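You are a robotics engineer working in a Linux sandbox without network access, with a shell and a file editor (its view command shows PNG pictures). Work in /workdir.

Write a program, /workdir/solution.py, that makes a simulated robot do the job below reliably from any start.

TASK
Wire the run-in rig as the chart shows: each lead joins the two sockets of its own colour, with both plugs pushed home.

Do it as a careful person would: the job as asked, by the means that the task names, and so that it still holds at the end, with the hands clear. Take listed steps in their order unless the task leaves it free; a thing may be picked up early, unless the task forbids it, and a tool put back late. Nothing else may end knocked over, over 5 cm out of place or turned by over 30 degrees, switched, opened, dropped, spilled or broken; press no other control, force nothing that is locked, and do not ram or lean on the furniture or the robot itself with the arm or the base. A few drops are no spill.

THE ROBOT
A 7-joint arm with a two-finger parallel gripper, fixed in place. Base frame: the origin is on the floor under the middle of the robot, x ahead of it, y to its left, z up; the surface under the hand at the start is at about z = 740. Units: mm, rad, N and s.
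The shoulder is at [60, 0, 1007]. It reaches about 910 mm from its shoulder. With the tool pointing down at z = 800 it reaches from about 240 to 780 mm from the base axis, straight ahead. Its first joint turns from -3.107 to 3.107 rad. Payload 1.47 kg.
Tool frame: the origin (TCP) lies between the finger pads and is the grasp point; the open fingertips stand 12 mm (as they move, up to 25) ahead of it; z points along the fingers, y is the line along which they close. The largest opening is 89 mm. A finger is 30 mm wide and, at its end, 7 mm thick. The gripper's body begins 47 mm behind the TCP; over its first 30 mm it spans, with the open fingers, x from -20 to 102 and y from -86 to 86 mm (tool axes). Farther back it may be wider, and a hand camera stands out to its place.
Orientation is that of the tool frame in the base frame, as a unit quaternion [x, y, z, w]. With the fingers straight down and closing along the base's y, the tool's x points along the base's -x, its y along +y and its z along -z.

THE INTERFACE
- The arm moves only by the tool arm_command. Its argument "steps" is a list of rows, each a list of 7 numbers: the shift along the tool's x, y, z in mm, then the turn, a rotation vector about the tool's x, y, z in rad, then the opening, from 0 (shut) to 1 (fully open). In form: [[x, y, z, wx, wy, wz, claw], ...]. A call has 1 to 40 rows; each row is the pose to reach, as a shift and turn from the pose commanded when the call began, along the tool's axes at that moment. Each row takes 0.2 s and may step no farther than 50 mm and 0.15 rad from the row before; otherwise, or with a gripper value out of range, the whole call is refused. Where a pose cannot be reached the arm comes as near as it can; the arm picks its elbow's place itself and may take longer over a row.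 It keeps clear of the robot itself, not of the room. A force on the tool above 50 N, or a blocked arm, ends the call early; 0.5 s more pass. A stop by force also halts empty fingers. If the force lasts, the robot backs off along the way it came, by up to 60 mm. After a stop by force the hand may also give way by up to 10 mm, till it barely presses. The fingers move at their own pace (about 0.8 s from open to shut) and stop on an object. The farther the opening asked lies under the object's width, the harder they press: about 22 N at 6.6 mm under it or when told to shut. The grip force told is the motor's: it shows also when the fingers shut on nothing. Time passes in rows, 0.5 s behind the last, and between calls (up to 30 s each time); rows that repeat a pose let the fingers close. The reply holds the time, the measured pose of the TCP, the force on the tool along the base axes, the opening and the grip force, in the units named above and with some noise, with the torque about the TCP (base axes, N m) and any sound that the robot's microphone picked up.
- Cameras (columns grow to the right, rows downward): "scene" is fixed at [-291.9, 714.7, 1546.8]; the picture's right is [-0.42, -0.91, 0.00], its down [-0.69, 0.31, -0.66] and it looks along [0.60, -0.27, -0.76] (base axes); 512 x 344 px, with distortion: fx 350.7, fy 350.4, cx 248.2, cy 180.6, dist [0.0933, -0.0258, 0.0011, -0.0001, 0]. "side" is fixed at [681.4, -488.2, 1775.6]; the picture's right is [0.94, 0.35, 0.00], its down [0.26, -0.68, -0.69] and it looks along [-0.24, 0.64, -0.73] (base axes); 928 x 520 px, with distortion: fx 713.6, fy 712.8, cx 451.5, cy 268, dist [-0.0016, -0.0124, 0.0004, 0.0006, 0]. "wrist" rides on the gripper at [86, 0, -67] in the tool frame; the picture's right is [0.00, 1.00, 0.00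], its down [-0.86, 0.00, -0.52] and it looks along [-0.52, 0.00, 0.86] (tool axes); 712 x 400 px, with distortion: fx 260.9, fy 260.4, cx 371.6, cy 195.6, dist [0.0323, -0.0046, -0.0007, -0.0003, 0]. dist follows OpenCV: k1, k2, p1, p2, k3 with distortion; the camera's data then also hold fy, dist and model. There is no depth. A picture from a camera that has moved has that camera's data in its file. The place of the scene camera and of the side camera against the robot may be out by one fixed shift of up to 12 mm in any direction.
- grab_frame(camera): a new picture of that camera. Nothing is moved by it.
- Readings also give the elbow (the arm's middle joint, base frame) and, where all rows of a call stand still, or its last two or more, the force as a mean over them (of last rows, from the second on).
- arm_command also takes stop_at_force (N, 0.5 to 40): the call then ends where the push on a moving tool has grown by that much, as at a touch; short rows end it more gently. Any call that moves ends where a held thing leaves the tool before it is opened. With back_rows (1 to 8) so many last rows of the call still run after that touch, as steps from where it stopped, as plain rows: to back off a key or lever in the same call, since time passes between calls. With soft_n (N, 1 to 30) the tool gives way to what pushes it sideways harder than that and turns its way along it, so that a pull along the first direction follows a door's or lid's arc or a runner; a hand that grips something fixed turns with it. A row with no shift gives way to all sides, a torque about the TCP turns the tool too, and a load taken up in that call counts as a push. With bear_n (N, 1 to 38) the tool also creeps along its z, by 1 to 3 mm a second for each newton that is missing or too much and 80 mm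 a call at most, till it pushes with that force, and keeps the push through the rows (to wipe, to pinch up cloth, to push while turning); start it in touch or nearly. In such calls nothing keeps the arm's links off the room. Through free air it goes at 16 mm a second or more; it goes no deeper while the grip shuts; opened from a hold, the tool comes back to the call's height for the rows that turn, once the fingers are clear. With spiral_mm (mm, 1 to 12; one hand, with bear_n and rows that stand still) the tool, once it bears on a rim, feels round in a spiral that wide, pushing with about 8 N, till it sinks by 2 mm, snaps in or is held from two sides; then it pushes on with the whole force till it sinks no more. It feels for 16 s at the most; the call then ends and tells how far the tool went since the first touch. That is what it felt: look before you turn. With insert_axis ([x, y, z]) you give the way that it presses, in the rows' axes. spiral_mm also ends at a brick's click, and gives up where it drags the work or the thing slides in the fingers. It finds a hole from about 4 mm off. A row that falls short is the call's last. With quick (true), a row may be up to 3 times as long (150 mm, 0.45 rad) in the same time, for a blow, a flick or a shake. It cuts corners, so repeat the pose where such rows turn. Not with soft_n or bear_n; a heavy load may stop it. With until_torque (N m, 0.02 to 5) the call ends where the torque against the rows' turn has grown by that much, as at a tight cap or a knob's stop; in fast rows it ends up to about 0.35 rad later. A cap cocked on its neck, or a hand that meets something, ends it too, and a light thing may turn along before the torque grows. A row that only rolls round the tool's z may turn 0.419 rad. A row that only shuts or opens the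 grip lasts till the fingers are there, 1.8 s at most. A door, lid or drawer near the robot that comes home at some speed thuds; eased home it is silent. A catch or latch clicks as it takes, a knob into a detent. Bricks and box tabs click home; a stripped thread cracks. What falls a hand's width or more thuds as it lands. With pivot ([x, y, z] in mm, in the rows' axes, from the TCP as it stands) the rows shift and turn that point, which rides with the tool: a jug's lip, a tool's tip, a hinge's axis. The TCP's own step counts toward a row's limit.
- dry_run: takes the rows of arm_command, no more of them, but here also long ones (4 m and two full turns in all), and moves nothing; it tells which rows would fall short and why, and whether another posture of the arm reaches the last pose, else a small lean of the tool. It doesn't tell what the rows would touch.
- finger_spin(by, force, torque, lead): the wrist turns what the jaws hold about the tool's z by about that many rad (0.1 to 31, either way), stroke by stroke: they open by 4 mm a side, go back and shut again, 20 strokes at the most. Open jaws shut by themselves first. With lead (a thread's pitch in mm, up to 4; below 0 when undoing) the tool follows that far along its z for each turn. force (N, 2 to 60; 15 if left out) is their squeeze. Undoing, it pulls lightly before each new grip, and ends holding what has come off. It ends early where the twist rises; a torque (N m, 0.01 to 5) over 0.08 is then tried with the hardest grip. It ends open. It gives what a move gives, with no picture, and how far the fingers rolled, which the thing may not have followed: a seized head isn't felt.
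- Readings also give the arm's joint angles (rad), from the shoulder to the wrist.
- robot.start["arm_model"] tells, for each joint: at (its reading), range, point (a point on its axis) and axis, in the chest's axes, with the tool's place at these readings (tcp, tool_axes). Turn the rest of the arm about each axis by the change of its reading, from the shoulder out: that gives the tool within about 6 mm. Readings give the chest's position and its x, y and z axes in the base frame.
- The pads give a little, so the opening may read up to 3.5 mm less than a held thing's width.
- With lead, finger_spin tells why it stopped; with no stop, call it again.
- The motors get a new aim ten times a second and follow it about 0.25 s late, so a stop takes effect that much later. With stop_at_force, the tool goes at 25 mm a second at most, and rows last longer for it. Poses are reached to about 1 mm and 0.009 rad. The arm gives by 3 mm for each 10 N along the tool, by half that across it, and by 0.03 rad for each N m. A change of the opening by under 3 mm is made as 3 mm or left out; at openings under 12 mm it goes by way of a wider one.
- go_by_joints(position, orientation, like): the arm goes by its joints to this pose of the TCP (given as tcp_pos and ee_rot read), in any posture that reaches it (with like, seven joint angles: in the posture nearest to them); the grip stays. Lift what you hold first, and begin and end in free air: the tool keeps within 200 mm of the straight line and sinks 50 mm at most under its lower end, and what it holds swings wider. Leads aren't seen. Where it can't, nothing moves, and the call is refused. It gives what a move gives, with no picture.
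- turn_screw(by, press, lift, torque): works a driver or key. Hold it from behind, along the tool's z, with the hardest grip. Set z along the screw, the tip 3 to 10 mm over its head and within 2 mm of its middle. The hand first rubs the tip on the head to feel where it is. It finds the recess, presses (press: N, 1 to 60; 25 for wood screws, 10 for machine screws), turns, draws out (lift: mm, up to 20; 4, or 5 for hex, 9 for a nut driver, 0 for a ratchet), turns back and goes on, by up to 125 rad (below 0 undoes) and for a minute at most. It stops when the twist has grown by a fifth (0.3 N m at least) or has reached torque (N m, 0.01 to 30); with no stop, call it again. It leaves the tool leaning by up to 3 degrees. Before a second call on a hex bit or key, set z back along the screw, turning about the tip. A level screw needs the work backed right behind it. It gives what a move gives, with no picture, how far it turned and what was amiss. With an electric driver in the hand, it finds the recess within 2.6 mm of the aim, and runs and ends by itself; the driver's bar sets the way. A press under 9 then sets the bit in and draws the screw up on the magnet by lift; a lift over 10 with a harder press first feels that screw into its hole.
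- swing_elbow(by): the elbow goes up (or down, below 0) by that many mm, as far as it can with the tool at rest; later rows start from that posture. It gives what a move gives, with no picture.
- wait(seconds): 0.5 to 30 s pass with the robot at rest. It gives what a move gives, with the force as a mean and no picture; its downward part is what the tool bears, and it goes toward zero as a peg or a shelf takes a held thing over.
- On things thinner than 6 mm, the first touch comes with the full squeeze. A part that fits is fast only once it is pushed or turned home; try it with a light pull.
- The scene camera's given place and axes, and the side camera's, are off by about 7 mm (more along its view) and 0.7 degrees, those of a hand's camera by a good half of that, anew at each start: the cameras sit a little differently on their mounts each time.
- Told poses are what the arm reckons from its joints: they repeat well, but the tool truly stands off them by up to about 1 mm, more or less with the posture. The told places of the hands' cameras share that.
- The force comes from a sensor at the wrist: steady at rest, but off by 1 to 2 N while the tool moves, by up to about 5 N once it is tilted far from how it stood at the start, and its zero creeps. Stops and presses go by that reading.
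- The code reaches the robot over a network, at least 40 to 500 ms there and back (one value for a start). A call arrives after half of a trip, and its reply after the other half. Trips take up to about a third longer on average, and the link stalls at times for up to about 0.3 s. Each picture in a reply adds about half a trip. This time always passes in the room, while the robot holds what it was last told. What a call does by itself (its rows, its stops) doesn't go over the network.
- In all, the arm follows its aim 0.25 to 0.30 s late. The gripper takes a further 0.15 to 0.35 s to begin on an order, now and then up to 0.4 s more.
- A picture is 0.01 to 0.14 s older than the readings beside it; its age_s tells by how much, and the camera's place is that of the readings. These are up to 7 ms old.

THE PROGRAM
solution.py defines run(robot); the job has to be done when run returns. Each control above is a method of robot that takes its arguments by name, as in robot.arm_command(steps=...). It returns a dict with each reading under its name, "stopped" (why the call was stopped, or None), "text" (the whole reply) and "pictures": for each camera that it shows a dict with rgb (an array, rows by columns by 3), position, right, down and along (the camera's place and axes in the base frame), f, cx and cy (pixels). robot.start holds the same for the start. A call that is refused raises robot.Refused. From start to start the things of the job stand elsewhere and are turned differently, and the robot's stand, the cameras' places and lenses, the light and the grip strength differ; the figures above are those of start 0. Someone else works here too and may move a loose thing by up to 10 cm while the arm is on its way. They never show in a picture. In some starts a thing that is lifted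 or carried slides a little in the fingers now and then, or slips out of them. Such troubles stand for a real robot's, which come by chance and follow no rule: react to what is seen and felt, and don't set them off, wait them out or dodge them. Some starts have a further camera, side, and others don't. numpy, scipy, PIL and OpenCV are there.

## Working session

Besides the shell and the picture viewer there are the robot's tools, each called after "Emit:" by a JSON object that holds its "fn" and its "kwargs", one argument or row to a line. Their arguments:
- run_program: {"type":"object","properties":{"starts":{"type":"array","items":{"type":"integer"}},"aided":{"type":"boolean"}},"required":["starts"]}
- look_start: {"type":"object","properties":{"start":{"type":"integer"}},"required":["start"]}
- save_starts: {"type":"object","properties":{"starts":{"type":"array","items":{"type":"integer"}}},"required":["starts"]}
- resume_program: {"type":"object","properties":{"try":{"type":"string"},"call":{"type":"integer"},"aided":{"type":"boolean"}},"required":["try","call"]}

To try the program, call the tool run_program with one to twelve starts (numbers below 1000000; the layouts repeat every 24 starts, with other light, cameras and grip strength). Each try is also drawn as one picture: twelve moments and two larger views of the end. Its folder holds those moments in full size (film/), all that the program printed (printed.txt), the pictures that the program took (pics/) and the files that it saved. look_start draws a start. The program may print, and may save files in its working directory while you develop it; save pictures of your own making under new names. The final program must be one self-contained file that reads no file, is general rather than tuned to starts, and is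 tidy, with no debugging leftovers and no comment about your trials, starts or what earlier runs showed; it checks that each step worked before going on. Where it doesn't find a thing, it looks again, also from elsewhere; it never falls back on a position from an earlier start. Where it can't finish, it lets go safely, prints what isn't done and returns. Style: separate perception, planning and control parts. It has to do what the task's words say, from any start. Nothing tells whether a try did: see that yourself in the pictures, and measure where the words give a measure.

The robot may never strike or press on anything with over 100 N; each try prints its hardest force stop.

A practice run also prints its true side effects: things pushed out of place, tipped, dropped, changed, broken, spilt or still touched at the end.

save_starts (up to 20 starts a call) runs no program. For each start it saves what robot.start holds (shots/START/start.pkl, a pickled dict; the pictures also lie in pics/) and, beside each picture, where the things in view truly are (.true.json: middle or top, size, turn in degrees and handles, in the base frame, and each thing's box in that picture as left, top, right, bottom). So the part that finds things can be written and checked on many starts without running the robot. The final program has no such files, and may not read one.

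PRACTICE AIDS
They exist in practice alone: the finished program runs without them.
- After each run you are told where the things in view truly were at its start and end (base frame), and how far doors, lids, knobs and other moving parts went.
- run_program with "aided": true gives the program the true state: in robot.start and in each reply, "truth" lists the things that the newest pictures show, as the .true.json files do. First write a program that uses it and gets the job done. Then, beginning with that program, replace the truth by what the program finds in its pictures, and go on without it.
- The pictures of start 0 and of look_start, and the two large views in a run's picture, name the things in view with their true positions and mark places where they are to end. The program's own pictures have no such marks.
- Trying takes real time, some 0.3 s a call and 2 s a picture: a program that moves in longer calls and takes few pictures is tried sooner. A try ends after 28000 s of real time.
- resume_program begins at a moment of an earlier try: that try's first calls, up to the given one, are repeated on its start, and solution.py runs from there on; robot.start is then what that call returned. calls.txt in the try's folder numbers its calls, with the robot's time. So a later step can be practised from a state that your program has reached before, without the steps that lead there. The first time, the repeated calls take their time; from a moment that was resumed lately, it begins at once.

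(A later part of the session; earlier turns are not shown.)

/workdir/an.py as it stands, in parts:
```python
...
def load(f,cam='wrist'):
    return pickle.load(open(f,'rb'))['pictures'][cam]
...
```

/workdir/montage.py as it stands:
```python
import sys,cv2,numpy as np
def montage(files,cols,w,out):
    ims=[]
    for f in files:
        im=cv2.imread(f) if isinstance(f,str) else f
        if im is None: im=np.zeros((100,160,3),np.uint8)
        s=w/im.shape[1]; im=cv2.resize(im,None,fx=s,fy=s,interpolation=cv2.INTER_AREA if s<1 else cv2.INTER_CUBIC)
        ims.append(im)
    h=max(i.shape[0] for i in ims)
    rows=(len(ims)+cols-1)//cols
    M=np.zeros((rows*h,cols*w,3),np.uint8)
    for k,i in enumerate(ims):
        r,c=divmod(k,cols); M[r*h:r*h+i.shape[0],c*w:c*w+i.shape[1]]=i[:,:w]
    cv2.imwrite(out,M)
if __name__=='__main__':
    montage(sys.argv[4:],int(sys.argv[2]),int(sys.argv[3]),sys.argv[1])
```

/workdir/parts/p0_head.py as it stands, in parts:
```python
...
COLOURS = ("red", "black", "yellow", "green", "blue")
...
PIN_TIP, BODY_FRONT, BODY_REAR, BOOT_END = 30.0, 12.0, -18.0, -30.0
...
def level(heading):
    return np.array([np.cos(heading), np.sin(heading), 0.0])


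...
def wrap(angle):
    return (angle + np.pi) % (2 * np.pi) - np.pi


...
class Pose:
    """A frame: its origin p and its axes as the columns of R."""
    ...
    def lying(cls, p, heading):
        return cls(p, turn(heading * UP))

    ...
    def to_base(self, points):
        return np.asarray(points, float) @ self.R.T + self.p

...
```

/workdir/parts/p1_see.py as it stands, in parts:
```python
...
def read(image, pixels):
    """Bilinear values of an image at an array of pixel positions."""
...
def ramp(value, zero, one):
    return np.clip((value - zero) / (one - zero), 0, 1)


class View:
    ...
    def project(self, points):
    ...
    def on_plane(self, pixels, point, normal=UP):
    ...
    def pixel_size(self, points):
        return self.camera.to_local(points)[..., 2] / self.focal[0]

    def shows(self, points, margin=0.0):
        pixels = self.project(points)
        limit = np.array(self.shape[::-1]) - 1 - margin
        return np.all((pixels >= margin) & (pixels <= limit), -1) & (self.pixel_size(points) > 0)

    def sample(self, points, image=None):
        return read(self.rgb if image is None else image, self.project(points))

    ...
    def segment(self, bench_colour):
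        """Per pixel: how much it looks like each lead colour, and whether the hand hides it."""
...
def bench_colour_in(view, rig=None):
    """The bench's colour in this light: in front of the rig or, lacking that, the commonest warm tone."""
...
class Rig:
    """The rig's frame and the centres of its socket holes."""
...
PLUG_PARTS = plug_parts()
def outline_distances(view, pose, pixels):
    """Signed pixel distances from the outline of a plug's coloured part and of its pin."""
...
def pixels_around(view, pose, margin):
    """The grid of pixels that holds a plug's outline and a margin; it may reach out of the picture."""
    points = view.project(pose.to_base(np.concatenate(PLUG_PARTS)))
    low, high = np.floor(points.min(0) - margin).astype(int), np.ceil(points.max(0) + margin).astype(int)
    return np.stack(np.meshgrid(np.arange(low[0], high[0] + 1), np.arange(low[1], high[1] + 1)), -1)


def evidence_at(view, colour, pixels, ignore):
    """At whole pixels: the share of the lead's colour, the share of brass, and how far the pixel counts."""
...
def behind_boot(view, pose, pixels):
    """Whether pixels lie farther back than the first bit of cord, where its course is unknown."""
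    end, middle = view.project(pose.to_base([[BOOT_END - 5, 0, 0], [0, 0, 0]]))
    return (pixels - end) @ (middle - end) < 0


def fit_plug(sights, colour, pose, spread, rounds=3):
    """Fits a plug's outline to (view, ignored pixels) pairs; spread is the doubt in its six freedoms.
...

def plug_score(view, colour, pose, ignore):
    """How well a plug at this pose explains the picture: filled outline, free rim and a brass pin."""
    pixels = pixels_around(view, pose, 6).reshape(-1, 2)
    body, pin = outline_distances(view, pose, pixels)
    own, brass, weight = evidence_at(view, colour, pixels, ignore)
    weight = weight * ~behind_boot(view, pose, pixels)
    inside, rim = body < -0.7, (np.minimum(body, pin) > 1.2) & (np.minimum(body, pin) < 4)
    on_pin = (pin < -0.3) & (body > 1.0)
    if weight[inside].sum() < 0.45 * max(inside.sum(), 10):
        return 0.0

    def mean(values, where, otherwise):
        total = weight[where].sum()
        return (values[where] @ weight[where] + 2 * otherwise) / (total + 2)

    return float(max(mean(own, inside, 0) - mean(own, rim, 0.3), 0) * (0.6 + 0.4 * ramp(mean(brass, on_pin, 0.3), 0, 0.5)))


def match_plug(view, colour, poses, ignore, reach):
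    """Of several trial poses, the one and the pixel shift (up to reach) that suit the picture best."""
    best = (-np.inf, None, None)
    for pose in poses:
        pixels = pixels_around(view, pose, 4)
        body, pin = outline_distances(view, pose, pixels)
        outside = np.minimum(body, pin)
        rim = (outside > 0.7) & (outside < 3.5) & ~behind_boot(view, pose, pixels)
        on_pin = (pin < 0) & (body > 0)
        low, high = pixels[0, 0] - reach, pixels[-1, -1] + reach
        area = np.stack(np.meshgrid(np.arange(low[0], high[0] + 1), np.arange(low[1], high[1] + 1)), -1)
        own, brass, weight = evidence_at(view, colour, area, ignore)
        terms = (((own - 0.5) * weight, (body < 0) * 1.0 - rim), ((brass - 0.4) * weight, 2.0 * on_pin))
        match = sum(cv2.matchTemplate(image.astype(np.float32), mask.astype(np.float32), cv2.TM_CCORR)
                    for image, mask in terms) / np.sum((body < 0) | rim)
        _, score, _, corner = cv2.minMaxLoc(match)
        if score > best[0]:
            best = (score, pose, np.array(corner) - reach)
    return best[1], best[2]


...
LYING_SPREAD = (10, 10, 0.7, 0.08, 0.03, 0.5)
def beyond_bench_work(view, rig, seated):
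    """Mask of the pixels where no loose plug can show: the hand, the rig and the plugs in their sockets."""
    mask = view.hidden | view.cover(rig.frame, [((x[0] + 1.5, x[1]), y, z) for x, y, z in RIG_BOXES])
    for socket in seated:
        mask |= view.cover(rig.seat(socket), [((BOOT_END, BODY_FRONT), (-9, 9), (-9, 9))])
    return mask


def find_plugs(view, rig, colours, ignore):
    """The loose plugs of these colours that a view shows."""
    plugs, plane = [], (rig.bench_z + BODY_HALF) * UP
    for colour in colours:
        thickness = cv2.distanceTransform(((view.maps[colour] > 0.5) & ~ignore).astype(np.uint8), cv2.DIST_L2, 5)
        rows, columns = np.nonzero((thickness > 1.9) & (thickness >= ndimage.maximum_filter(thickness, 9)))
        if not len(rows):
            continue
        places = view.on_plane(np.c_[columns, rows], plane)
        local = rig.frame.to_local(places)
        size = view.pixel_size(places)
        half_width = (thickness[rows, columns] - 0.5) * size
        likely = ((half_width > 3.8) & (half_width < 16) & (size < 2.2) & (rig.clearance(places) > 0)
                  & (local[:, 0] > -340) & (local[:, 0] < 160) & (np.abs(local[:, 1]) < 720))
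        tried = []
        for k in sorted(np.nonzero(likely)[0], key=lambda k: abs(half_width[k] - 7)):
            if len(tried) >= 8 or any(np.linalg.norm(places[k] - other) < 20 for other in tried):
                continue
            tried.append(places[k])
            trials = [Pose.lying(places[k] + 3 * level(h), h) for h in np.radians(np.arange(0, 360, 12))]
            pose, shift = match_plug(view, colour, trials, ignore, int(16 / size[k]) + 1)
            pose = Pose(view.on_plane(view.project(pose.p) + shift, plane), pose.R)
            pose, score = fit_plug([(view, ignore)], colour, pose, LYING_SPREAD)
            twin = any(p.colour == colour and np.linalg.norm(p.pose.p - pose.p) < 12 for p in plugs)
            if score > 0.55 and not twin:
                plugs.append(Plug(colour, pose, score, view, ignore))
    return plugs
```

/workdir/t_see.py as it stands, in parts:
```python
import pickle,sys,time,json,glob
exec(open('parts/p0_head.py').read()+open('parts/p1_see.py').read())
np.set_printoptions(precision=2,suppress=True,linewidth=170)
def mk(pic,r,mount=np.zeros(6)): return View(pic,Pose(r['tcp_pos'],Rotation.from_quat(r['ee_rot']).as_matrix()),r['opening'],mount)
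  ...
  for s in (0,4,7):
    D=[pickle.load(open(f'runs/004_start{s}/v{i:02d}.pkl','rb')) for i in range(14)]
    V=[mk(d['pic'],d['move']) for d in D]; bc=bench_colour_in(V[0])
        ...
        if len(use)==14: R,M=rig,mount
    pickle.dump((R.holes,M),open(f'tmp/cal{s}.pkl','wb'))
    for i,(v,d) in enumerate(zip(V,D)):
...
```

```bash
cd /workdir; python3 - <<'E'
s=open('parts/p1_see.py').read()
i=s.index('def plug_score'); j=s.index('def match_plug')
s=s[:i]+'''def plug_score(view, colour, pose, ignore):
    """How well a plug at this pose explains the picture: filled outline, free rim, a brass pin that ends."""
    pixels = pixels_around(view, pose, 6).reshape(-1, 2)
    body, pin = outline_distances(view, pose, pixels)
    own, brass, weight = evidence_at(view, colour, pixels, ignore)
    weight = weight * ~behind_boot(view, pose, pixels)
    outside = np.minimum(body, pin)
    inside, rim, on_pin = body < -0.7, (outside > 1.0) & (outside < 4), (pin < -0.3) & (body > 1.0)
    if weight[inside].sum() < 0.45 * max(inside.sum(), 10):
        return 0.0

    def mean(values, where, otherwise):
        return (values[where] @ weight[where] + 2 * otherwise) / (weight[where].sum() + 2)

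    def seen_at(x, image):
        points = pose.to_base([[x, y, 0] for y in np.arange(-6, 6.1)])
        return np.max(view.sample(points, image) * (view.sample(points, ignore) < 0.1) * view.shows(points))

    filled = max(mean(own, inside, 0) - mean(own, rim, 0.3), 0)
    has_pin = ramp(mean(brass, on_pin, 0.25), 0.05, 0.45)
    runs_on = min(seen_at(PIN_TIP + gap, view.maps[colour]) for gap in (7, 12, 17))
    return float(filled * (0.5 + 0.5 * has_pin) * (1 - 0.3 * runs_on))


'''+s[j:]
old=s[s.index("            trials = [Pose.lying"):s.index("            twin = any(")]
new='''            pose, score = best_plug_at(view, colour, places[k], ignore, np.radians(np.arange(0, 360, 12)))
            if 0.3 < score < 0.9 or colour == "yellow":
                about = pose.heading + np.radians([168, 180, 192])
                pose, score = max((pose, score), best_plug_at(view, colour, places[k], ignore, about), key=lambda f: f[1])
'''
s=s.replace(old,new)
s=s.replace('''def find_plugs(''','''def best_plug_at(view, colour, place, ignore, headings):
    """Pose and score of a plug that lies with its body near a place and points in one of these headings."""
    trials = [Pose.lying(place + 3 * level(heading), heading) for heading in headings]
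    pose, shift = match_plug(view, colour, trials, ignore, int(16 / view.pixel_size(place)) + 1)
    pose = Pose(view.on_plane(view.project(pose.p) + shift, place), pose.R)
    return fit_plug([(view, ignore)], colour, pose, LYING_SPREAD)


def find_plugs(''')
open('parts/p1_see.py','w').write(s)
E
cat > t_see2.py <<'E'
from t_see import *
from montage import montage
bad=[];E=[]
for s in (0,4,7):
    D=[pickle.load(open(f'runs/004_start{s}/v{i:02d}.pkl','rb')) for i in range(14)]
    H,M=pickle.load(open(f'tmp/cal{s}.pkl','rb')); R=Rig(H)
    V=[mk(d['pic'],d['move'],M) for d in D]; bc=bench_colour_in(V[0],R)
    for i,(v,d) in enumerate(zip(V,D)):
        v.segment(bc); ig=beyond_bench_work(v,R,[])
        P=find_plugs(v,R,COLOURS,ig)
        T=list({tuple(t['centre']):t for t in D[0]['truth']+D[1]['truth']+D[2]['truth']+d['truth'] if 'plug' in t['name']}.values())
        hit=set()
        def show(X,p=None):
            im=v.rgb.copy(); im[ig]=im[ig]*.7+np.array([70,0,70]); u,w=v.project(X).astype(int); u=np.clip(u,50,660); w=np.clip(w,50,349)
            c=cv2.resize(im[w-50:w+50,u-50:u+50,::-1].clip(0,255).astype(np.uint8),None,fx=3,fy=3,interpolation=cv2.INTER_CUBIC)
            if p is not None:
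                for part in PLUG_PARTS: cv2.polylines(c,[cv2.convexHull(((v.project(p.pose.to_base(part))-[u-50,w-50]+.5)*3).astype(np.int32))],True,(255,255,255))
            cv2.putText(c,f'{s} {i} '+('miss' if p is None else '%s %.2f'%(p.colour,p.score)),(3,14),0,.5,(0,0,255)); bad.append(c)
        for p in P:
            c=[t for t in T if t['name'].startswith(p.colour)]
            b=min(c,key=lambda t:np.linalg.norm(t['centre']-p.pose.p)); e=p.pose.R.T@(p.pose.p-b['centre']); a=np.degrees(wrap(p.pose.heading-np.radians(b['yaw']+90)))
            if np.linalg.norm(e)>5 or abs(a)>10: show(p.pose.p,p)
            else: hit.add(tuple(b['centre'])); E.append([s,*e,a,p.score])
        for t in T:
            X=np.array(t['centre'])
            if v.shows(X,15) and tuple(t['centre']) not in hit and v.sample(X,ig)<.5: show(X)
E=np.array(E)
for s in (0,4,7): print(s,len(E[E[:,0]==s]),E[E[:,0]==s].mean(0),E[E[:,0]==s].std(0))
print(len(bad)); 
if bad: montage(bad[:24],6,300,'tmp/m.png')
E
python3 t_see2.py
```

```text
0 102 [ 0.   -1.13  0.54  0.82  0.35  0.93] [0.   0.45 0.42 0.35 1.38 0.09]
4 90 [ 4.   -1.19 -0.28  0.25 -0.22  0.88] [0.   0.61 0.6  0.37 1.47 0.11]
7 106 [ 7.   -0.93  0.48  0.64 -0.59  0.94] [0.   0.51 0.47 0.27 1.59 0.09]
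12
```

View /workdir/tmp/m.png

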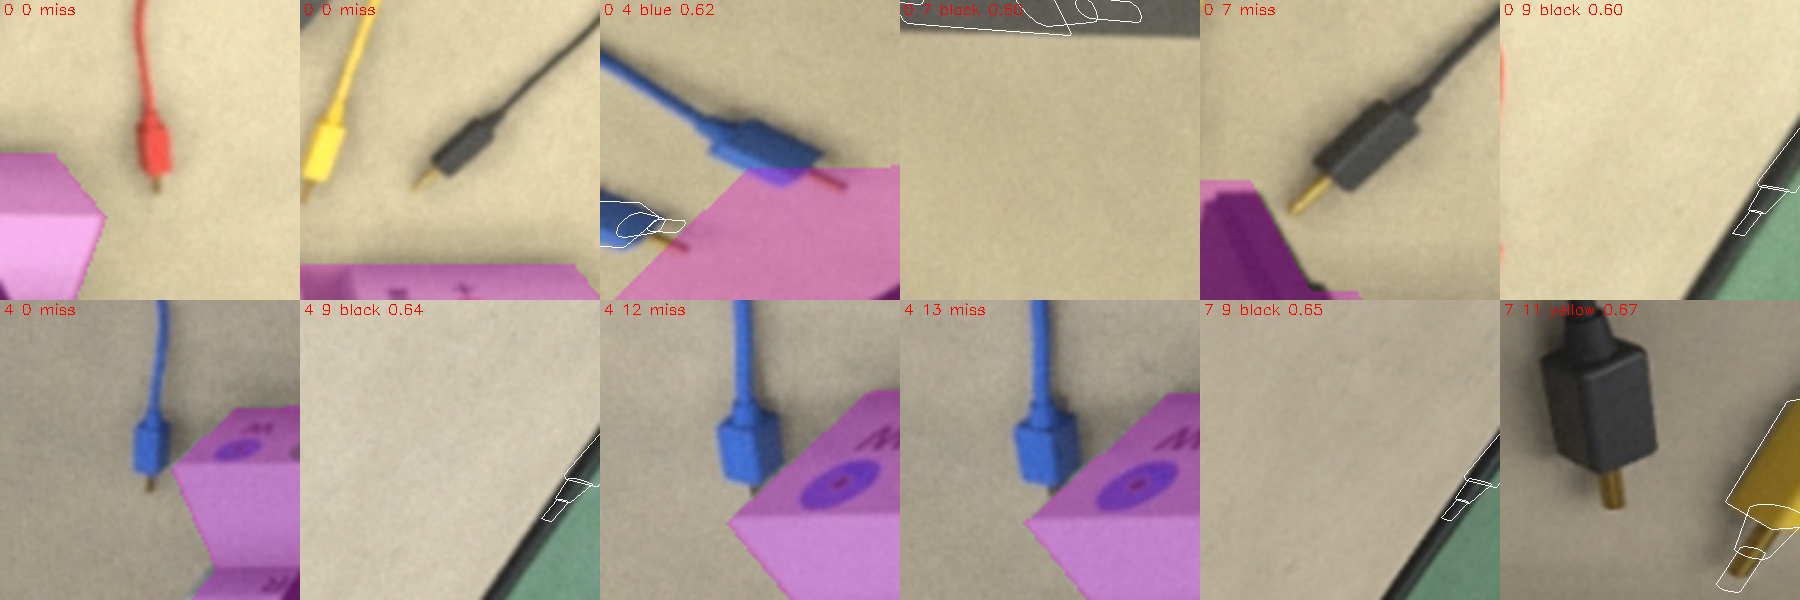

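```bash
cd /workdir && ls && cat parts/p0_head.py
```

```text
an.py
base.py
montage.py
parts
pics
runs
shots
solution.py
start0
t_see.py
t_see2.py
t_sock.py
tmp
"""Wires the run-in rig: every lead is plugged into the two sockets of its own colour.

Perception  finds the socket row, calibrates the hand camera on it and fits a plug model to pictures.
Planning    chooses the next plug, its socket, a free grip and a posture of the arm.
Control     picks, carries, lines up, pushes home and checks each plug.
Units are mm, rad and N; places are in the base frame unless a name says otherwise.
"""
import itertools

import cv2
import numpy as np
from scipy import ndimage
from scipy.optimize import least_squares
from scipy.spatial.transform import Rotation

UP = np.array([0.0, 0.0, 1.0])
COLOURS = ("red", "black", "yellow", "green", "blue")
NOMINAL_BENCH_Z = 740.0

# The rig in its own frame: x into the socket face, y to the left, z up from the bench.
SOCKETS = (("red", 241), ("black", 204), ("red", 126), ("black", 89), ("yellow", -9),
           ("green", -46), ("blue", -83), ("yellow", -167), ("green", -204), ("blue", -241))
SOCKET_HEIGHT = 46.2
DISC_RADIUS = 10.5
RIG_BOXES = (((0, 72), (-266, 312), (0, 60)),
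             ((69, 240), (-270, 314), (0, 128)),
             ((85, 240), (-262, -145), (0, 182)),
             ((220, 450), (-240, 240), (0, 270)))

# A plug in its own frame: x along the pin, from the middle of its length.
PIN_TIP, BODY_FRONT, BODY_REAR, BOOT_END = 30.0, 12.0, -18.0, -30.0
BODY_HALF, PIN_RADIUS, CORD_RADIUS = 6.5, 2.0, 2.2
CORD_LENGTH = 290.0


# ======================================================================== geometry

def unit(v):
    return np.asarray(v, float) / np.linalg.norm(v)


def turn(rotvec):
    return Rotation.from_rotvec(rotvec).as_matrix()


def rotvec_of(matrix):
    return Rotation.from_matrix(matrix).as_rotvec()


def level(heading):
    return np.array([np.cos(heading), np.sin(heading), 0.0])


def heading_of(v):
    return float(np.arctan2(v[1], v[0]))


def wrap(angle):
    return (angle + np.pi) % (2 * np.pi) - np.pi


def corners(box):
    return np.array(list(itertools.product(*box)), float)


def box_distance(points, box):
    """Distance of points from an axis-parallel box; negative inside it."""
    low, high = np.array(box, float).T
    excess = np.maximum(low - points, points - high)
    return np.linalg.norm(np.maximum(excess, 0), axis=-1) + np.minimum(excess.max(-1), 0)


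class Pose:
    """A frame: its origin p and its axes as the columns of R."""

    def __init__(self, p, R):
        self.p, self.R = np.array(p, float), np.array(R, float)

    @classmethod
    def lying(cls, p, heading):
        return cls(p, turn(heading * UP))

    @property
    def heading(self):
        return heading_of(self.R[:, 0])

    def __mul__(self, other):
        return Pose(self.p + self.R @ other.p, self.R @ other.R)

    def inverse(self):
        return Pose(-self.R.T @ self.p, self.R.T)

    def to_base(self, points):
        return np.asarray(points, float) @ self.R.T + self.p

    def to_local(self, points):
        return (np.asarray(points, float) - self.p) @ self.R

    def shifted(self, shift):
        return Pose(self.p + shift, self.R)

    def at_height(self, z):
        return Pose([self.p[0], self.p[1], z], self.R)

    def nudged(self, step):
        """Moved by a shift and a rotation vector in its own axes."""
        return self * Pose(step[:3], turn(step[3:6]))

    def toward(self, other, share):
        return Pose(self.p + share * (other.p - self.p), self.R @ turn(share * rotvec_of(self.R.T @ other.R)))


def tool_pose(p, heading, lean=0.0, roll=0.0):
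    """The hand pointing down with its camera looking along heading; lean tips the fingers that way."""
    forward = level(heading)
    axes = np.column_stack([-forward, np.cross(UP, forward), -UP])
    return Pose(p, axes @ turn([0, -lean, 0]) @ turn([roll, 0, 0]))


def finger_reach(opening):
    """How far the fingertips stand ahead of the TCP."""
    return float(np.interp(opening, [0, 26, 44, 66, 89], [25.6, 25.4, 23.8, 19.5, 12.0]))


def hand_boxes(opening):
    """Boxes in the tool frame that enclose the hand, the two fingertips first."""
    half, tip = opening / 2, finger_reach(opening)
    steps = ((15.3, 7.5, 0, 21), (16, 12.5, 21, 39), (18, 22, 39, 50), (20, 36, 50, 75))
    fingers = [((-x, x), tuple(sorted((side * half, side * (half + y)))), (tip - far, tip - near))
               for x, y, near, far in steps for side in (-1, 1)]
    return fingers + [((-20, 34), (-58, 58), (-77, -50)), ((-65, 45), (-62, 62), (-220, -77)),
                      ((66, 102), (-18, 18), (-95, -47))]
```

```bash
cd /workdir && cat parts/p1_see.py
```

```text
# ======================================================================== perception

def read(image, pixels):
    """Bilinear values of an image at an array of pixel positions."""
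    u = np.clip(pixels[..., 0], 0, image.shape[1] - 1.001)
    v = np.clip(pixels[..., 1], 0, image.shape[0] - 1.001)
    i, j = v.astype(int), u.astype(int)
    a, b = v - i, u - j
    if image.ndim == 3:
        a, b = a[..., None], b[..., None]
    upper = image[i, j] * (1 - b) + image[i, j + 1] * b
    lower = image[i + 1, j] * (1 - b) + image[i + 1, j + 1] * b
    return upper * (1 - a) + lower * a


def ramp(value, zero, one):
    return np.clip((value - zero) / (one - zero), 0, 1)


class View:
    """A picture of the hand camera, with the tool's pose and opening when it was taken."""

    def __init__(self, picture, tool, opening, mount):
        self.rgb = np.asarray(picture["rgb"], np.float32)
        self.shape = self.rgb.shape[:2]
        self.focal = np.array([picture["f"], picture.get("fy", picture["f"])], float)
        self.centre = np.array([picture["cx"], picture["cy"]], float)
        self.dist = np.array(picture.get("dist", np.zeros(5)), float)
        axes = np.array([picture["right"], picture["down"], picture["along"]], float).T
        self.told = Pose(picture["position"], Rotation.from_matrix(axes).as_matrix())
        self.tool, self.opening = tool, opening
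        self.set_mount(mount)

    def set_mount(self, mount):
        """Corrects the told place of the camera by a shift and turn in its own axes."""
        self.camera = self.told.nudged(mount)

    def project(self, points):
        local = self.camera.to_local(points)
        flat = np.clip(local[..., :2] / np.maximum(local[..., 2:], 1e-3), -2.2, 2.2)
        x, y = flat[..., 0], flat[..., 1]
        k1, k2, p1, p2, k3 = self.dist
        r2 = np.minimum(x * x + y * y, 4.0)
        gain = 1 + r2 * (k1 + r2 * (k2 + r2 * k3))
        u = x * gain + 2 * p1 * x * y + p2 * (r2 + 2 * x * x)
        v = y * gain + p1 * (r2 + 2 * y * y) + 2 * p2 * x * y
        return np.stack([u, v], -1) * self.focal + self.centre

    def on_plane(self, pixels, point, normal=UP):
        pixels = np.asarray(pixels, float)
        matrix = np.array([[self.focal[0], 0, self.centre[0]], [0, self.focal[1], self.centre[1]], [0, 0, 1]])
        flat = cv2.undistortPoints(pixels.reshape(-1, 1, 2), matrix, self.dist)[:, 0]
        rays = np.c_[flat, np.ones(len(flat))] @ self.camera.R.T
        reach = (np.asarray(point) - self.camera.p) @ normal / (rays @ normal + 1e-12)
        reach = np.where(reach > 0, np.minimum(reach, 1e4), 1e4)
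        return (self.camera.p + rays * reach[:, None]).reshape(pixels.shape[:-1] + (3,))

    def pixel_size(self, points):
        return self.camera.to_local(points)[..., 2] / self.focal[0]

    def shows(self, points, margin=0.0):
        pixels = self.project(points)
        limit = np.array(self.shape[::-1]) - 1 - margin
        return np.all((pixels >= margin) & (pixels <= limit), -1) & (self.pixel_size(points) > 0)

    def sample(self, points, image=None):
        return read(self.rgb if image is None else image, self.project(points))

    def cover(self, frame, boxes):
        """Mask of the pixels covered by boxes given in a frame."""
        mask = np.zeros(self.shape, np.uint8)
        for box in boxes:
            ends = corners(box)
            points = frame.to_base(np.concatenate([np.linspace(a, b, 9) for a, b in itertools.combinations(ends, 2)]))
            points = points[self.pixel_size(points) > 0.02]
            if len(points) > 2:
                hull = cv2.convexHull(np.round(self.project(points) * 8).astype(np.int32))
                cv2.fillConvexPoly(mask, hull, 1, shift=3)
        return mask > 0

    def segment(self, bench_colour):
        """Per pixel: how much it looks like each lead colour, and whether the hand hides it."""
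        r, g, b = np.moveaxis((cv2.GaussianBlur(self.rgb, (0, 0), 0.5) + 4) / (bench_colour + 4), -1, 0)
        maps = {"red": ramp((r - g - np.maximum(g - b, 0)) / r, 0.10, 0.42),
                "green": ramp((g - r - np.maximum(b - g, 0)) / g, 0.10, 0.40),
                "blue": ramp((b - np.maximum(r, g)) / b, 0.17, 0.40),
                "yellow": ramp((np.minimum(r, g) - b) / g, 0.12, 0.42)}
        coloured = ramp(np.max(list(maps.values()), 0), 0.1, 0.5)
        maps["black"] = ramp(1.5 * r - 0.5 * b, 0.60, 0.40) * (1 - coloured)
        self.maps = maps
        self.hidden = self.cover(self.tool, hand_boxes(self.opening)[:-1])


def bench_colour_in(view, rig=None):
    """The bench's colour in this light: in front of the rig or, lacking that, the commonest warm tone."""
    if rig is None:
        pixels = view.rgb[::3, ::3].reshape(-1, 3) + 1
        warmth = np.log(pixels[:, 0] / pixels[:, 2])
        warm = pixels[(warmth > 0.12) & (warmth < 0.6) & (pixels[:, 1] > 0.5 * np.percentile(pixels[:, 1], 95))]
        return np.median(warm if len(warm) > 200 else pixels, 0)
    ahead, left = np.meshgrid(np.arange(-200, -40, 5.0), np.arange(-300, 300, 5.0))
    points = rig.frame.to_base(np.stack([ahead, left, 0 * ahead], -1).reshape(-1, 3))
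    return np.median(view.sample(points[view.shows(points)]), 0)


class Rig:
    """The rig's frame and the centres of its socket holes."""

    def __init__(self, holes):
        self.holes = np.array(holes, float)
        offsets = np.array([offset for _, offset in SOCKETS], float)
        left, middle = np.polyfit(offsets, self.holes, 1)
        self.frame = Pose.lying(middle - SOCKET_HEIGHT * UP, heading_of(left) - np.pi / 2)
        self.heading, self.bench_z = self.frame.heading, self.frame.p[2]
        self.inward, self.left = self.frame.R[:, 0], self.frame.R[:, 1]

    def sockets_of(self, colour):
        return [k for k, (name, _) in enumerate(SOCKETS) if name == colour]

    def seat(self, socket):
        """The pose of a plug that is pushed home in a socket."""
        return Pose(self.holes[socket] - BODY_FRONT * self.inward, self.frame.R)

    def clearance(self, points):
        local = self.frame.to_local(points)
        return np.min([box_distance(local, box) for box in RIG_BOXES], 0)


def round_spots(view):
    """Colour and place, at socket height, of every small round patch of colour."""
    spots = []
    for colour in COLOURS:
        mask = ndimage.binary_fill_holes(view.maps[colour] > 0.5).astype(np.uint8)
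        count, labels, stats, middles = cv2.connectedComponentsWithStats(mask)
        for k in range(1, count):
            area = stats[k, cv2.CC_STAT_AREA]
            if not 10 < area < 1500:
                continue
            rows, columns = np.nonzero(labels == k)
            ellipse = 4 * np.pi * np.sqrt(max(np.linalg.det(np.cov(columns, rows)), 1e-3))
            place = view.on_plane(middles[k], (NOMINAL_BENCH_Z + SOCKET_HEIGHT) * UP)
            if area > 0.85 * ellipse and area * view.pixel_size(place) ** 2 < 700:
                spots.append((colour, place))
    return spots


def find_rig(view):
    """Matches the row of sockets to the round patches in a picture; None if it is not there."""
    spots = round_spots(view)
    if len(spots) < 4:
        return None
    places = np.array([place for _, place in spots])
    offsets = np.array([offset for _, offset in SOCKETS], float)
    alike = np.array([[colour == name for name, _ in SOCKETS] for colour, _ in spots])
    best, best_score = None, 3.2
    for (i, a), (j, b) in itertools.combinations(zip(*np.nonzero(alike)), 2):
        if i == j or abs(offsets[a] - offsets[b]) < 70:
            continue
        left = (places[i] - places[j]) / (offsets[a] - offsets[b])
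        holes = places[i] + np.outer(offsets - offsets[a], left)
        if abs(np.linalg.norm(left) - 1) > 0.08 or np.cross(left, UP) @ (holes[4] - view.camera.p) < 20:
            continue
        misses = np.where(alike, np.linalg.norm(places[:, None] - holes, axis=-1), np.inf).min(0)
        score = np.sum(ramp(misses, 12, 4))
        if score > best_score:
            best, best_score = holes, score
    return None if best is None else Rig(best)


def find_disc(view, colour, guess, rig, search):
    """The centre of a socket's disc near a guess, in the plane of the face; None if it is not seen whole."""
    grid = np.arange(-search - 16, search + 16.1, 0.5)
    across, up = np.meshgrid(grid, grid)
    patch = view.sample(guess + across[..., None] * rig.left + up[..., None] * UP, view.maps[colour])
    radius = np.hypot(*np.meshgrid(np.arange(-16, 16.1, 0.5), np.arange(-16, 16.1, 0.5)))
    inner, outer = (radius > 4) & (radius < 9.5), (radius > 11.5) & (radius < 15)
    match = cv2.matchTemplate(patch.astype(np.float32), (inner / inner.sum() - outer / outer.sum()).astype(np.float32),
                              cv2.TM_CCORR)
    _, contrast, _, (column, row) = cv2.minMaxLoc(match)
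    centre = guess + (column * 0.5 - search) * rig.left + (row * 0.5 - search) * UP
    if contrast < 0.35 or not view.shows(centre, 14 / view.pixel_size(centre)):
        return None
    angles = np.linspace(0, 2 * np.pi, 48, endpoint=False)
    spokes = np.outer(np.cos(angles), rig.left) + np.outer(np.sin(angles), UP)
    circle = np.c_[np.cos(angles), np.sin(angles), np.ones_like(angles)]
    radii = np.arange(7, 14.1, 0.25)
    for _ in range(3):
        profile = view.sample(centre + spokes[:, None] * radii[:, None])
        disc, face = np.median(profile[:, :4], (0, 1)), np.median(profile[:, -4:], (0, 1))
        share = (profile - face) @ (disc - face) / max(np.sum((disc - face) ** 2), 1.0)
        edge = radii[0] - 0.125 + 0.25 * np.clip(share, 0, 1).sum(1)
        fit = least_squares(lambda x: circle @ x - edge, [0, 0, DISC_RADIUS], loss="cauchy", f_scale=0.3)
        centre = centre + fit.x[0] * rig.left + fit.x[1] * UP
    whole = np.mean(np.abs(fit.fun) < 0.7) > 0.85 and abs(fit.x[2] - DISC_RADIUS) < 1.0
    return centre if whole else None


def find_hole(view, guess, rig):
    """The centre of a socket's hole, as the point about which the middle of its disc is symmetric."""
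    grid = np.arange(-4.5, 4.6, 0.5)
    across, up = (a.ravel() for a in np.meshgrid(grid, grid))
    offsets = (np.outer(across, rig.left) + np.outer(up, UP))[np.hypot(across, up) < 4.6]

    def asymmetry(shift):
        centre = guess + shift[0] * rig.left + shift[1] * UP
        patch = view.sample(centre + offsets)
        return (patch - patch[::-1]).ravel() / (2 * np.sqrt(patch.size * patch.var(0).mean()) + 1e-6)

    starts = itertools.product(np.arange(-2.5, 2.6, 0.5), repeat=2)
    fit = least_squares(asymmetry, min(starts, key=lambda shift: np.sum(asymmetry(shift) ** 2)), max_nfev=15)
    if np.linalg.norm(fit.fun) > 0.45 or np.abs(fit.x).max() > 3:
        return None
    return guess + fit.x[0] * rig.left + fit.x[1] * UP


def calibrate(views, rig, mount, search):
    """Adjusts the camera's mount and the sockets' places to the discs in several views.

    Returns the rig, the mount, the number of discs used in each view and the remaining error in pixels.
    """
    seen = []
    for n, view in enumerate(views):
        view.set_mount(mount)
        for k, (colour, _) in enumerate(SOCKETS):
            centre = find_disc(view, colour, rig.holes[k], rig, search) if view.shows(rig.holes[k]) else None
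            if centre is not None:
                seen.append((n, k, view.project(centre)))
    counts = [sum(n == m for m, _, _ in seen) for n in range(len(views))]
    if len(seen) < 4:
        return rig, mount, counts, np.inf
    layout = np.array([[0, offset, SOCKET_HEIGHT] for _, offset in SOCKETS], float)
    which, sockets, pixels = (np.array(column) for column in zip(*seen))

    def holes_for(x):
        return Pose.lying(x[6:9], x[9]).to_base(layout + x[10:].reshape(-1, 3))

    def errors(x):
        for view in views:
            view.set_mount(x[:6])
        shown = np.array([view.project(holes_for(x)) for view in views])
        return np.r_[(shown[which, sockets] - pixels).ravel() / 0.3, x[:3] / 6, x[3:6] / 0.01,
                     (x[8] - NOMINAL_BENCH_Z) / 2, x[10:] / 0.4]

    start = np.r_[mount, rig.frame.p, rig.heading, np.zeros(layout.size)]
    scale = np.r_[np.ones(3), np.full(3, 0.004), np.ones(3), 0.004, np.ones(layout.size)]
    x = least_squares(errors, start, loss="soft_l1", f_scale=1.5, x_scale=scale).x
    error = 0.3 * np.median(np.abs(errors(x)[:pixels.size]))
    return Rig(holes_for(x)), x[:6], counts, error


def plug_parts():
    """Points whose hulls are a plug's body, its boot with the first bit of cord, and its pin."""
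    def ring(x, radius):
        angles = np.linspace(0, 2 * np.pi, 12, endpoint=False)
        return np.c_[np.full(12, x), radius * np.cos(angles), radius * np.sin(angles)]

    def block(inset):
        x, y, z = inset
        return corners(((BODY_REAR + x, BODY_FRONT - x), (y - BODY_HALF, BODY_HALF - y), (z - BODY_HALF, BODY_HALF - z)))

    body = np.concatenate([block(0.6 * (1 - np.eye(3)[k])) for k in range(3)])
    boot = np.concatenate([ring(BODY_REAR, 4.7), ring(BOOT_END, 3.1)])
    pin = np.concatenate([ring(BODY_FRONT, PIN_RADIUS), ring(PIN_TIP - 0.8, PIN_RADIUS), ring(PIN_TIP, 1.3)])
    cord = np.concatenate([ring(BOOT_END, CORD_RADIUS), ring(BOOT_END - 12, CORD_RADIUS)])
    return body, boot, cord, pin


PLUG_PARTS = plug_parts()


def outline_distances(view, pose, pixels):
    """Signed pixel distances from the outline of a plug's coloured part and of its pin."""
    distances = []
    for part in PLUG_PARTS:
        points = view.project(pose.to_base(part))
        hull = points[cv2.convexHull(points.astype(np.float32), returnPoints=False)[:, 0]]
        sides = np.roll(hull, -1, 0) - hull
        normals = np.c_[sides[:, 1], -sides[:, 0]] / (np.linalg.norm(sides, axis=1, keepdims=True) + 1e-9)
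        distances.append((pixels @ normals.T - np.sum(normals * hull, 1)).max(-1))
    return np.min(distances[:3], 0), distances[3]


def pixels_around(view, pose, margin):
    """The grid of pixels that holds a plug's outline and a margin; it may reach out of the picture."""
    points = view.project(pose.to_base(np.concatenate(PLUG_PARTS)))
    low, high = np.floor(points.min(0) - margin).astype(int), np.ceil(points.max(0) + margin).astype(int)
    return np.stack(np.meshgrid(np.arange(low[0], high[0] + 1), np.arange(low[1], high[1] + 1)), -1)


def evidence_at(view, colour, pixels, ignore):
    """At whole pixels: the share of the lead's colour, the share of brass, and how far the pixel counts."""
    rows, columns = np.clip(pixels[..., 1], 0, view.shape[0] - 1), np.clip(pixels[..., 0], 0, view.shape[1] - 1)
    others = [view.maps[name][rows, columns] for name in COLOURS if name not in (colour, "black", "yellow")]
    weight = (1 - ramp(np.max(others, 0), 0.2, 0.6)) * ~ignore[rows, columns]
    weight = weight * (rows == pixels[..., 1]) * (columns == pixels[..., 0])
    return view.maps[colour][rows, columns], view.maps["yellow"][rows, columns], weight


def behind_boot(view, pose, pixels):
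    """Whether pixels lie farther back than the first bit of cord, where its course is unknown."""
    end, middle = view.project(pose.to_base([[BOOT_END - 5, 0, 0], [0, 0, 0]]))
    return (pixels - end) @ (middle - end) < 0


def fit_plug(sights, colour, pose, spread, rounds=3):
    """Fits a plug's outline to (view, ignored pixels) pairs; spread is the doubt in its six freedoms.

    Returns the pose and a score from 0 to 1.
    """
    spread = np.asarray(spread, float)
    scale = np.array([1, 1, 1, 0.05, 0.03, 0.03, 0.3])
    x = np.zeros(7)
    for blur in np.linspace(1.4, 0.6, rounds):
        samples = []
        for view, ignore in sights:
            now = pose.nudged(x)
            pixels = pixels_around(view, now, 5).reshape(-1, 2)
            body, pin = outline_distances(view, now, pixels)
            own, brass, weight = evidence_at(view, colour, pixels, ignore)
            keep = (np.abs(np.minimum(body, pin)) < 3.5 * blur + 1) & (weight > 0) & ~behind_boot(view, now, pixels)
            if colour != "yellow":
                near_pin = pin < 3.5 * blur + 1
                own, weight = np.maximum(own, brass * near_pin), weight * np.where(near_pin, 1, 1 - brass)
            samples.append((view, pixels[keep], own[keep], weight[keep]))

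        def errors(x):
            terms = []
            for view, pixels, own, weight in samples:
                distance = np.minimum(*outline_distances(view, pose.nudged(x), pixels)) - x[6]
                terms.append((0.5 - 0.5 * np.tanh(distance / (1.4 * blur)) - own) * weight)
            return np.concatenate(terms + [0.6 * x[:6] / spread, [0.6 * x[6] / 0.4]])

        x = least_squares(errors, x, x_scale=scale, max_nfev=8, xtol=1e-3, ftol=1e-3).x
    pose = pose.nudged(x)
    return pose, min(plug_score(view, colour, pose, ignore) for view, ignore in sights)


def plug_score(view, colour, pose, ignore):
    """How well a plug at this pose explains the picture: filled outline, free rim, a brass pin that ends."""
    pixels = pixels_around(view, pose, 6).reshape(-1, 2)
    body, pin = outline_distances(view, pose, pixels)
    own, brass, weight = evidence_at(view, colour, pixels, ignore)
    weight = weight * ~behind_boot(view, pose, pixels)
    outside = np.minimum(body, pin)
    inside, rim, on_pin = body < -0.7, (outside > 1.0) & (outside < 4), (pin < -0.3) & (body > 1.0)
    if weight[inside].sum() < 0.45 * max(inside.sum(), 10):
        return 0.0

    def mean(values, where, otherwise):
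        return (values[where] @ weight[where] + 2 * otherwise) / (weight[where].sum() + 2)

    def seen_at(x, image):
        points = pose.to_base([[x, y, 0] for y in np.arange(-6, 6.1)])
        return np.max(view.sample(points, image) * (view.sample(points, ignore) < 0.1) * view.shows(points))

    filled = max(mean(own, inside, 0) - mean(own, rim, 0.3), 0)
    has_pin = ramp(mean(brass, on_pin, 0.25), 0.05, 0.45)
    runs_on = min(seen_at(PIN_TIP + gap, view.maps[colour]) for gap in (7, 12, 17))
    return float(filled * (0.5 + 0.5 * has_pin) * (1 - 0.3 * runs_on))


def match_plug(view, colour, poses, ignore, reach):
    """Of several trial poses, the one and the pixel shift (up to reach) that suit the picture best."""
    best = (-np.inf, None, None)
    for pose in poses:
        pixels = pixels_around(view, pose, 4)
        body, pin = outline_distances(view, pose, pixels)
        outside = np.minimum(body, pin)
        rim = (outside > 0.7) & (outside < 3.5) & ~behind_boot(view, pose, pixels)
        on_pin = (pin < 0) & (body > 0)
        low, high = pixels[0, 0] - reach, pixels[-1, -1] + reach
        area = np.stack(np.meshgrid(np.arange(low[0], high[0] + 1), np.arange(low[1], high[1] + 1)), -1)
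        own, brass, weight = evidence_at(view, colour, area, ignore)
        terms = (((own - 0.5) * weight, (body < 0) * 1.0 - rim), ((brass - 0.4) * weight, 2.0 * on_pin))
        match = sum(cv2.matchTemplate(image.astype(np.float32), mask.astype(np.float32), cv2.TM_CCORR)
                    for image, mask in terms) / np.sum((body < 0) | rim)
        _, score, _, corner = cv2.minMaxLoc(match)
        if score > best[0]:
            best = (score, pose, np.array(corner) - reach)
    return best[1], best[2]


class Plug:
    """A loose plug as last seen."""

    def __init__(self, colour, pose, score, view, ignore):
        self.colour, self.pose, self.score, self.view, self.ignore = colour, pose, score, view, ignore
        self.pixel_size = float(np.linalg.norm(pose.p - view.camera.p) / view.focal[0])


LYING_SPREAD = (10, 10, 0.7, 0.08, 0.03, 0.5)


def beyond_bench_work(view, rig, seated):
    """Mask of the pixels where no loose plug can show: the hand, the rig and the plugs in their sockets."""
    mask = view.hidden | view.cover(rig.frame, [((x[0] + 1.5, x[1]), y, z) for x, y, z in RIG_BOXES])
    for socket in seated:
        mask |= view.cover(rig.seat(socket), [((BOOT_END, BODY_FRONT), (-9, 9), (-9, 9))])
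    return mask


def best_plug_at(view, colour, place, ignore, headings):
    """Pose and score of a plug that lies with its body near a place and points in one of these headings."""
    trials = [Pose.lying(place + 3 * level(heading), heading) for heading in headings]
    pose, shift = match_plug(view, colour, trials, ignore, int(16 / view.pixel_size(place)) + 1)
    pose = Pose(view.on_plane(view.project(pose.p) + shift, place), pose.R)
    return fit_plug([(view, ignore)], colour, pose, LYING_SPREAD)


def find_plugs(view, rig, colours, ignore):
    """The loose plugs of these colours that a view shows."""
    plugs, plane = [], (rig.bench_z + BODY_HALF) * UP
    for colour in colours:
        thickness = cv2.distanceTransform(((view.maps[colour] > 0.5) & ~ignore).astype(np.uint8), cv2.DIST_L2, 5)
        rows, columns = np.nonzero((thickness > 1.9) & (thickness >= ndimage.maximum_filter(thickness, 9)))
        if not len(rows):
            continue
        places = view.on_plane(np.c_[columns, rows], plane)
        local = rig.frame.to_local(places)
        size = view.pixel_size(places)
        half_width = (thickness[rows, columns] - 0.5) * size
        likely = ((half_width > 3.8) & (half_width < 16) & (size < 2.2) & (rig.clearance(places) > 0)
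                  & (local[:, 0] > -340) & (local[:, 0] < 160) & (np.abs(local[:, 1]) < 720))
        tried = []
        for k in sorted(np.nonzero(likely)[0], key=lambda k: abs(half_width[k] - 7)):
            if len(tried) >= 8 or any(np.linalg.norm(places[k] - other) < 20 for other in tried):
                continue
            tried.append(places[k])
            pose, score = best_plug_at(view, colour, places[k], ignore, np.radians(np.arange(0, 360, 12)))
            if 0.3 < score < 0.9 or colour == "yellow":
                about = pose.heading + np.radians([168, 180, 192])
                pose, score = max((pose, score), best_plug_at(view, colour, places[k], ignore, about), key=lambda f: f[1])
            twin = any(p.colour == colour and np.linalg.norm(p.pose.p - pose.p) < 12 for p in plugs)
            if score > 0.55 and not twin:
                plugs.append(Plug(colour, pose, score, view, ignore))
    return plugs
```

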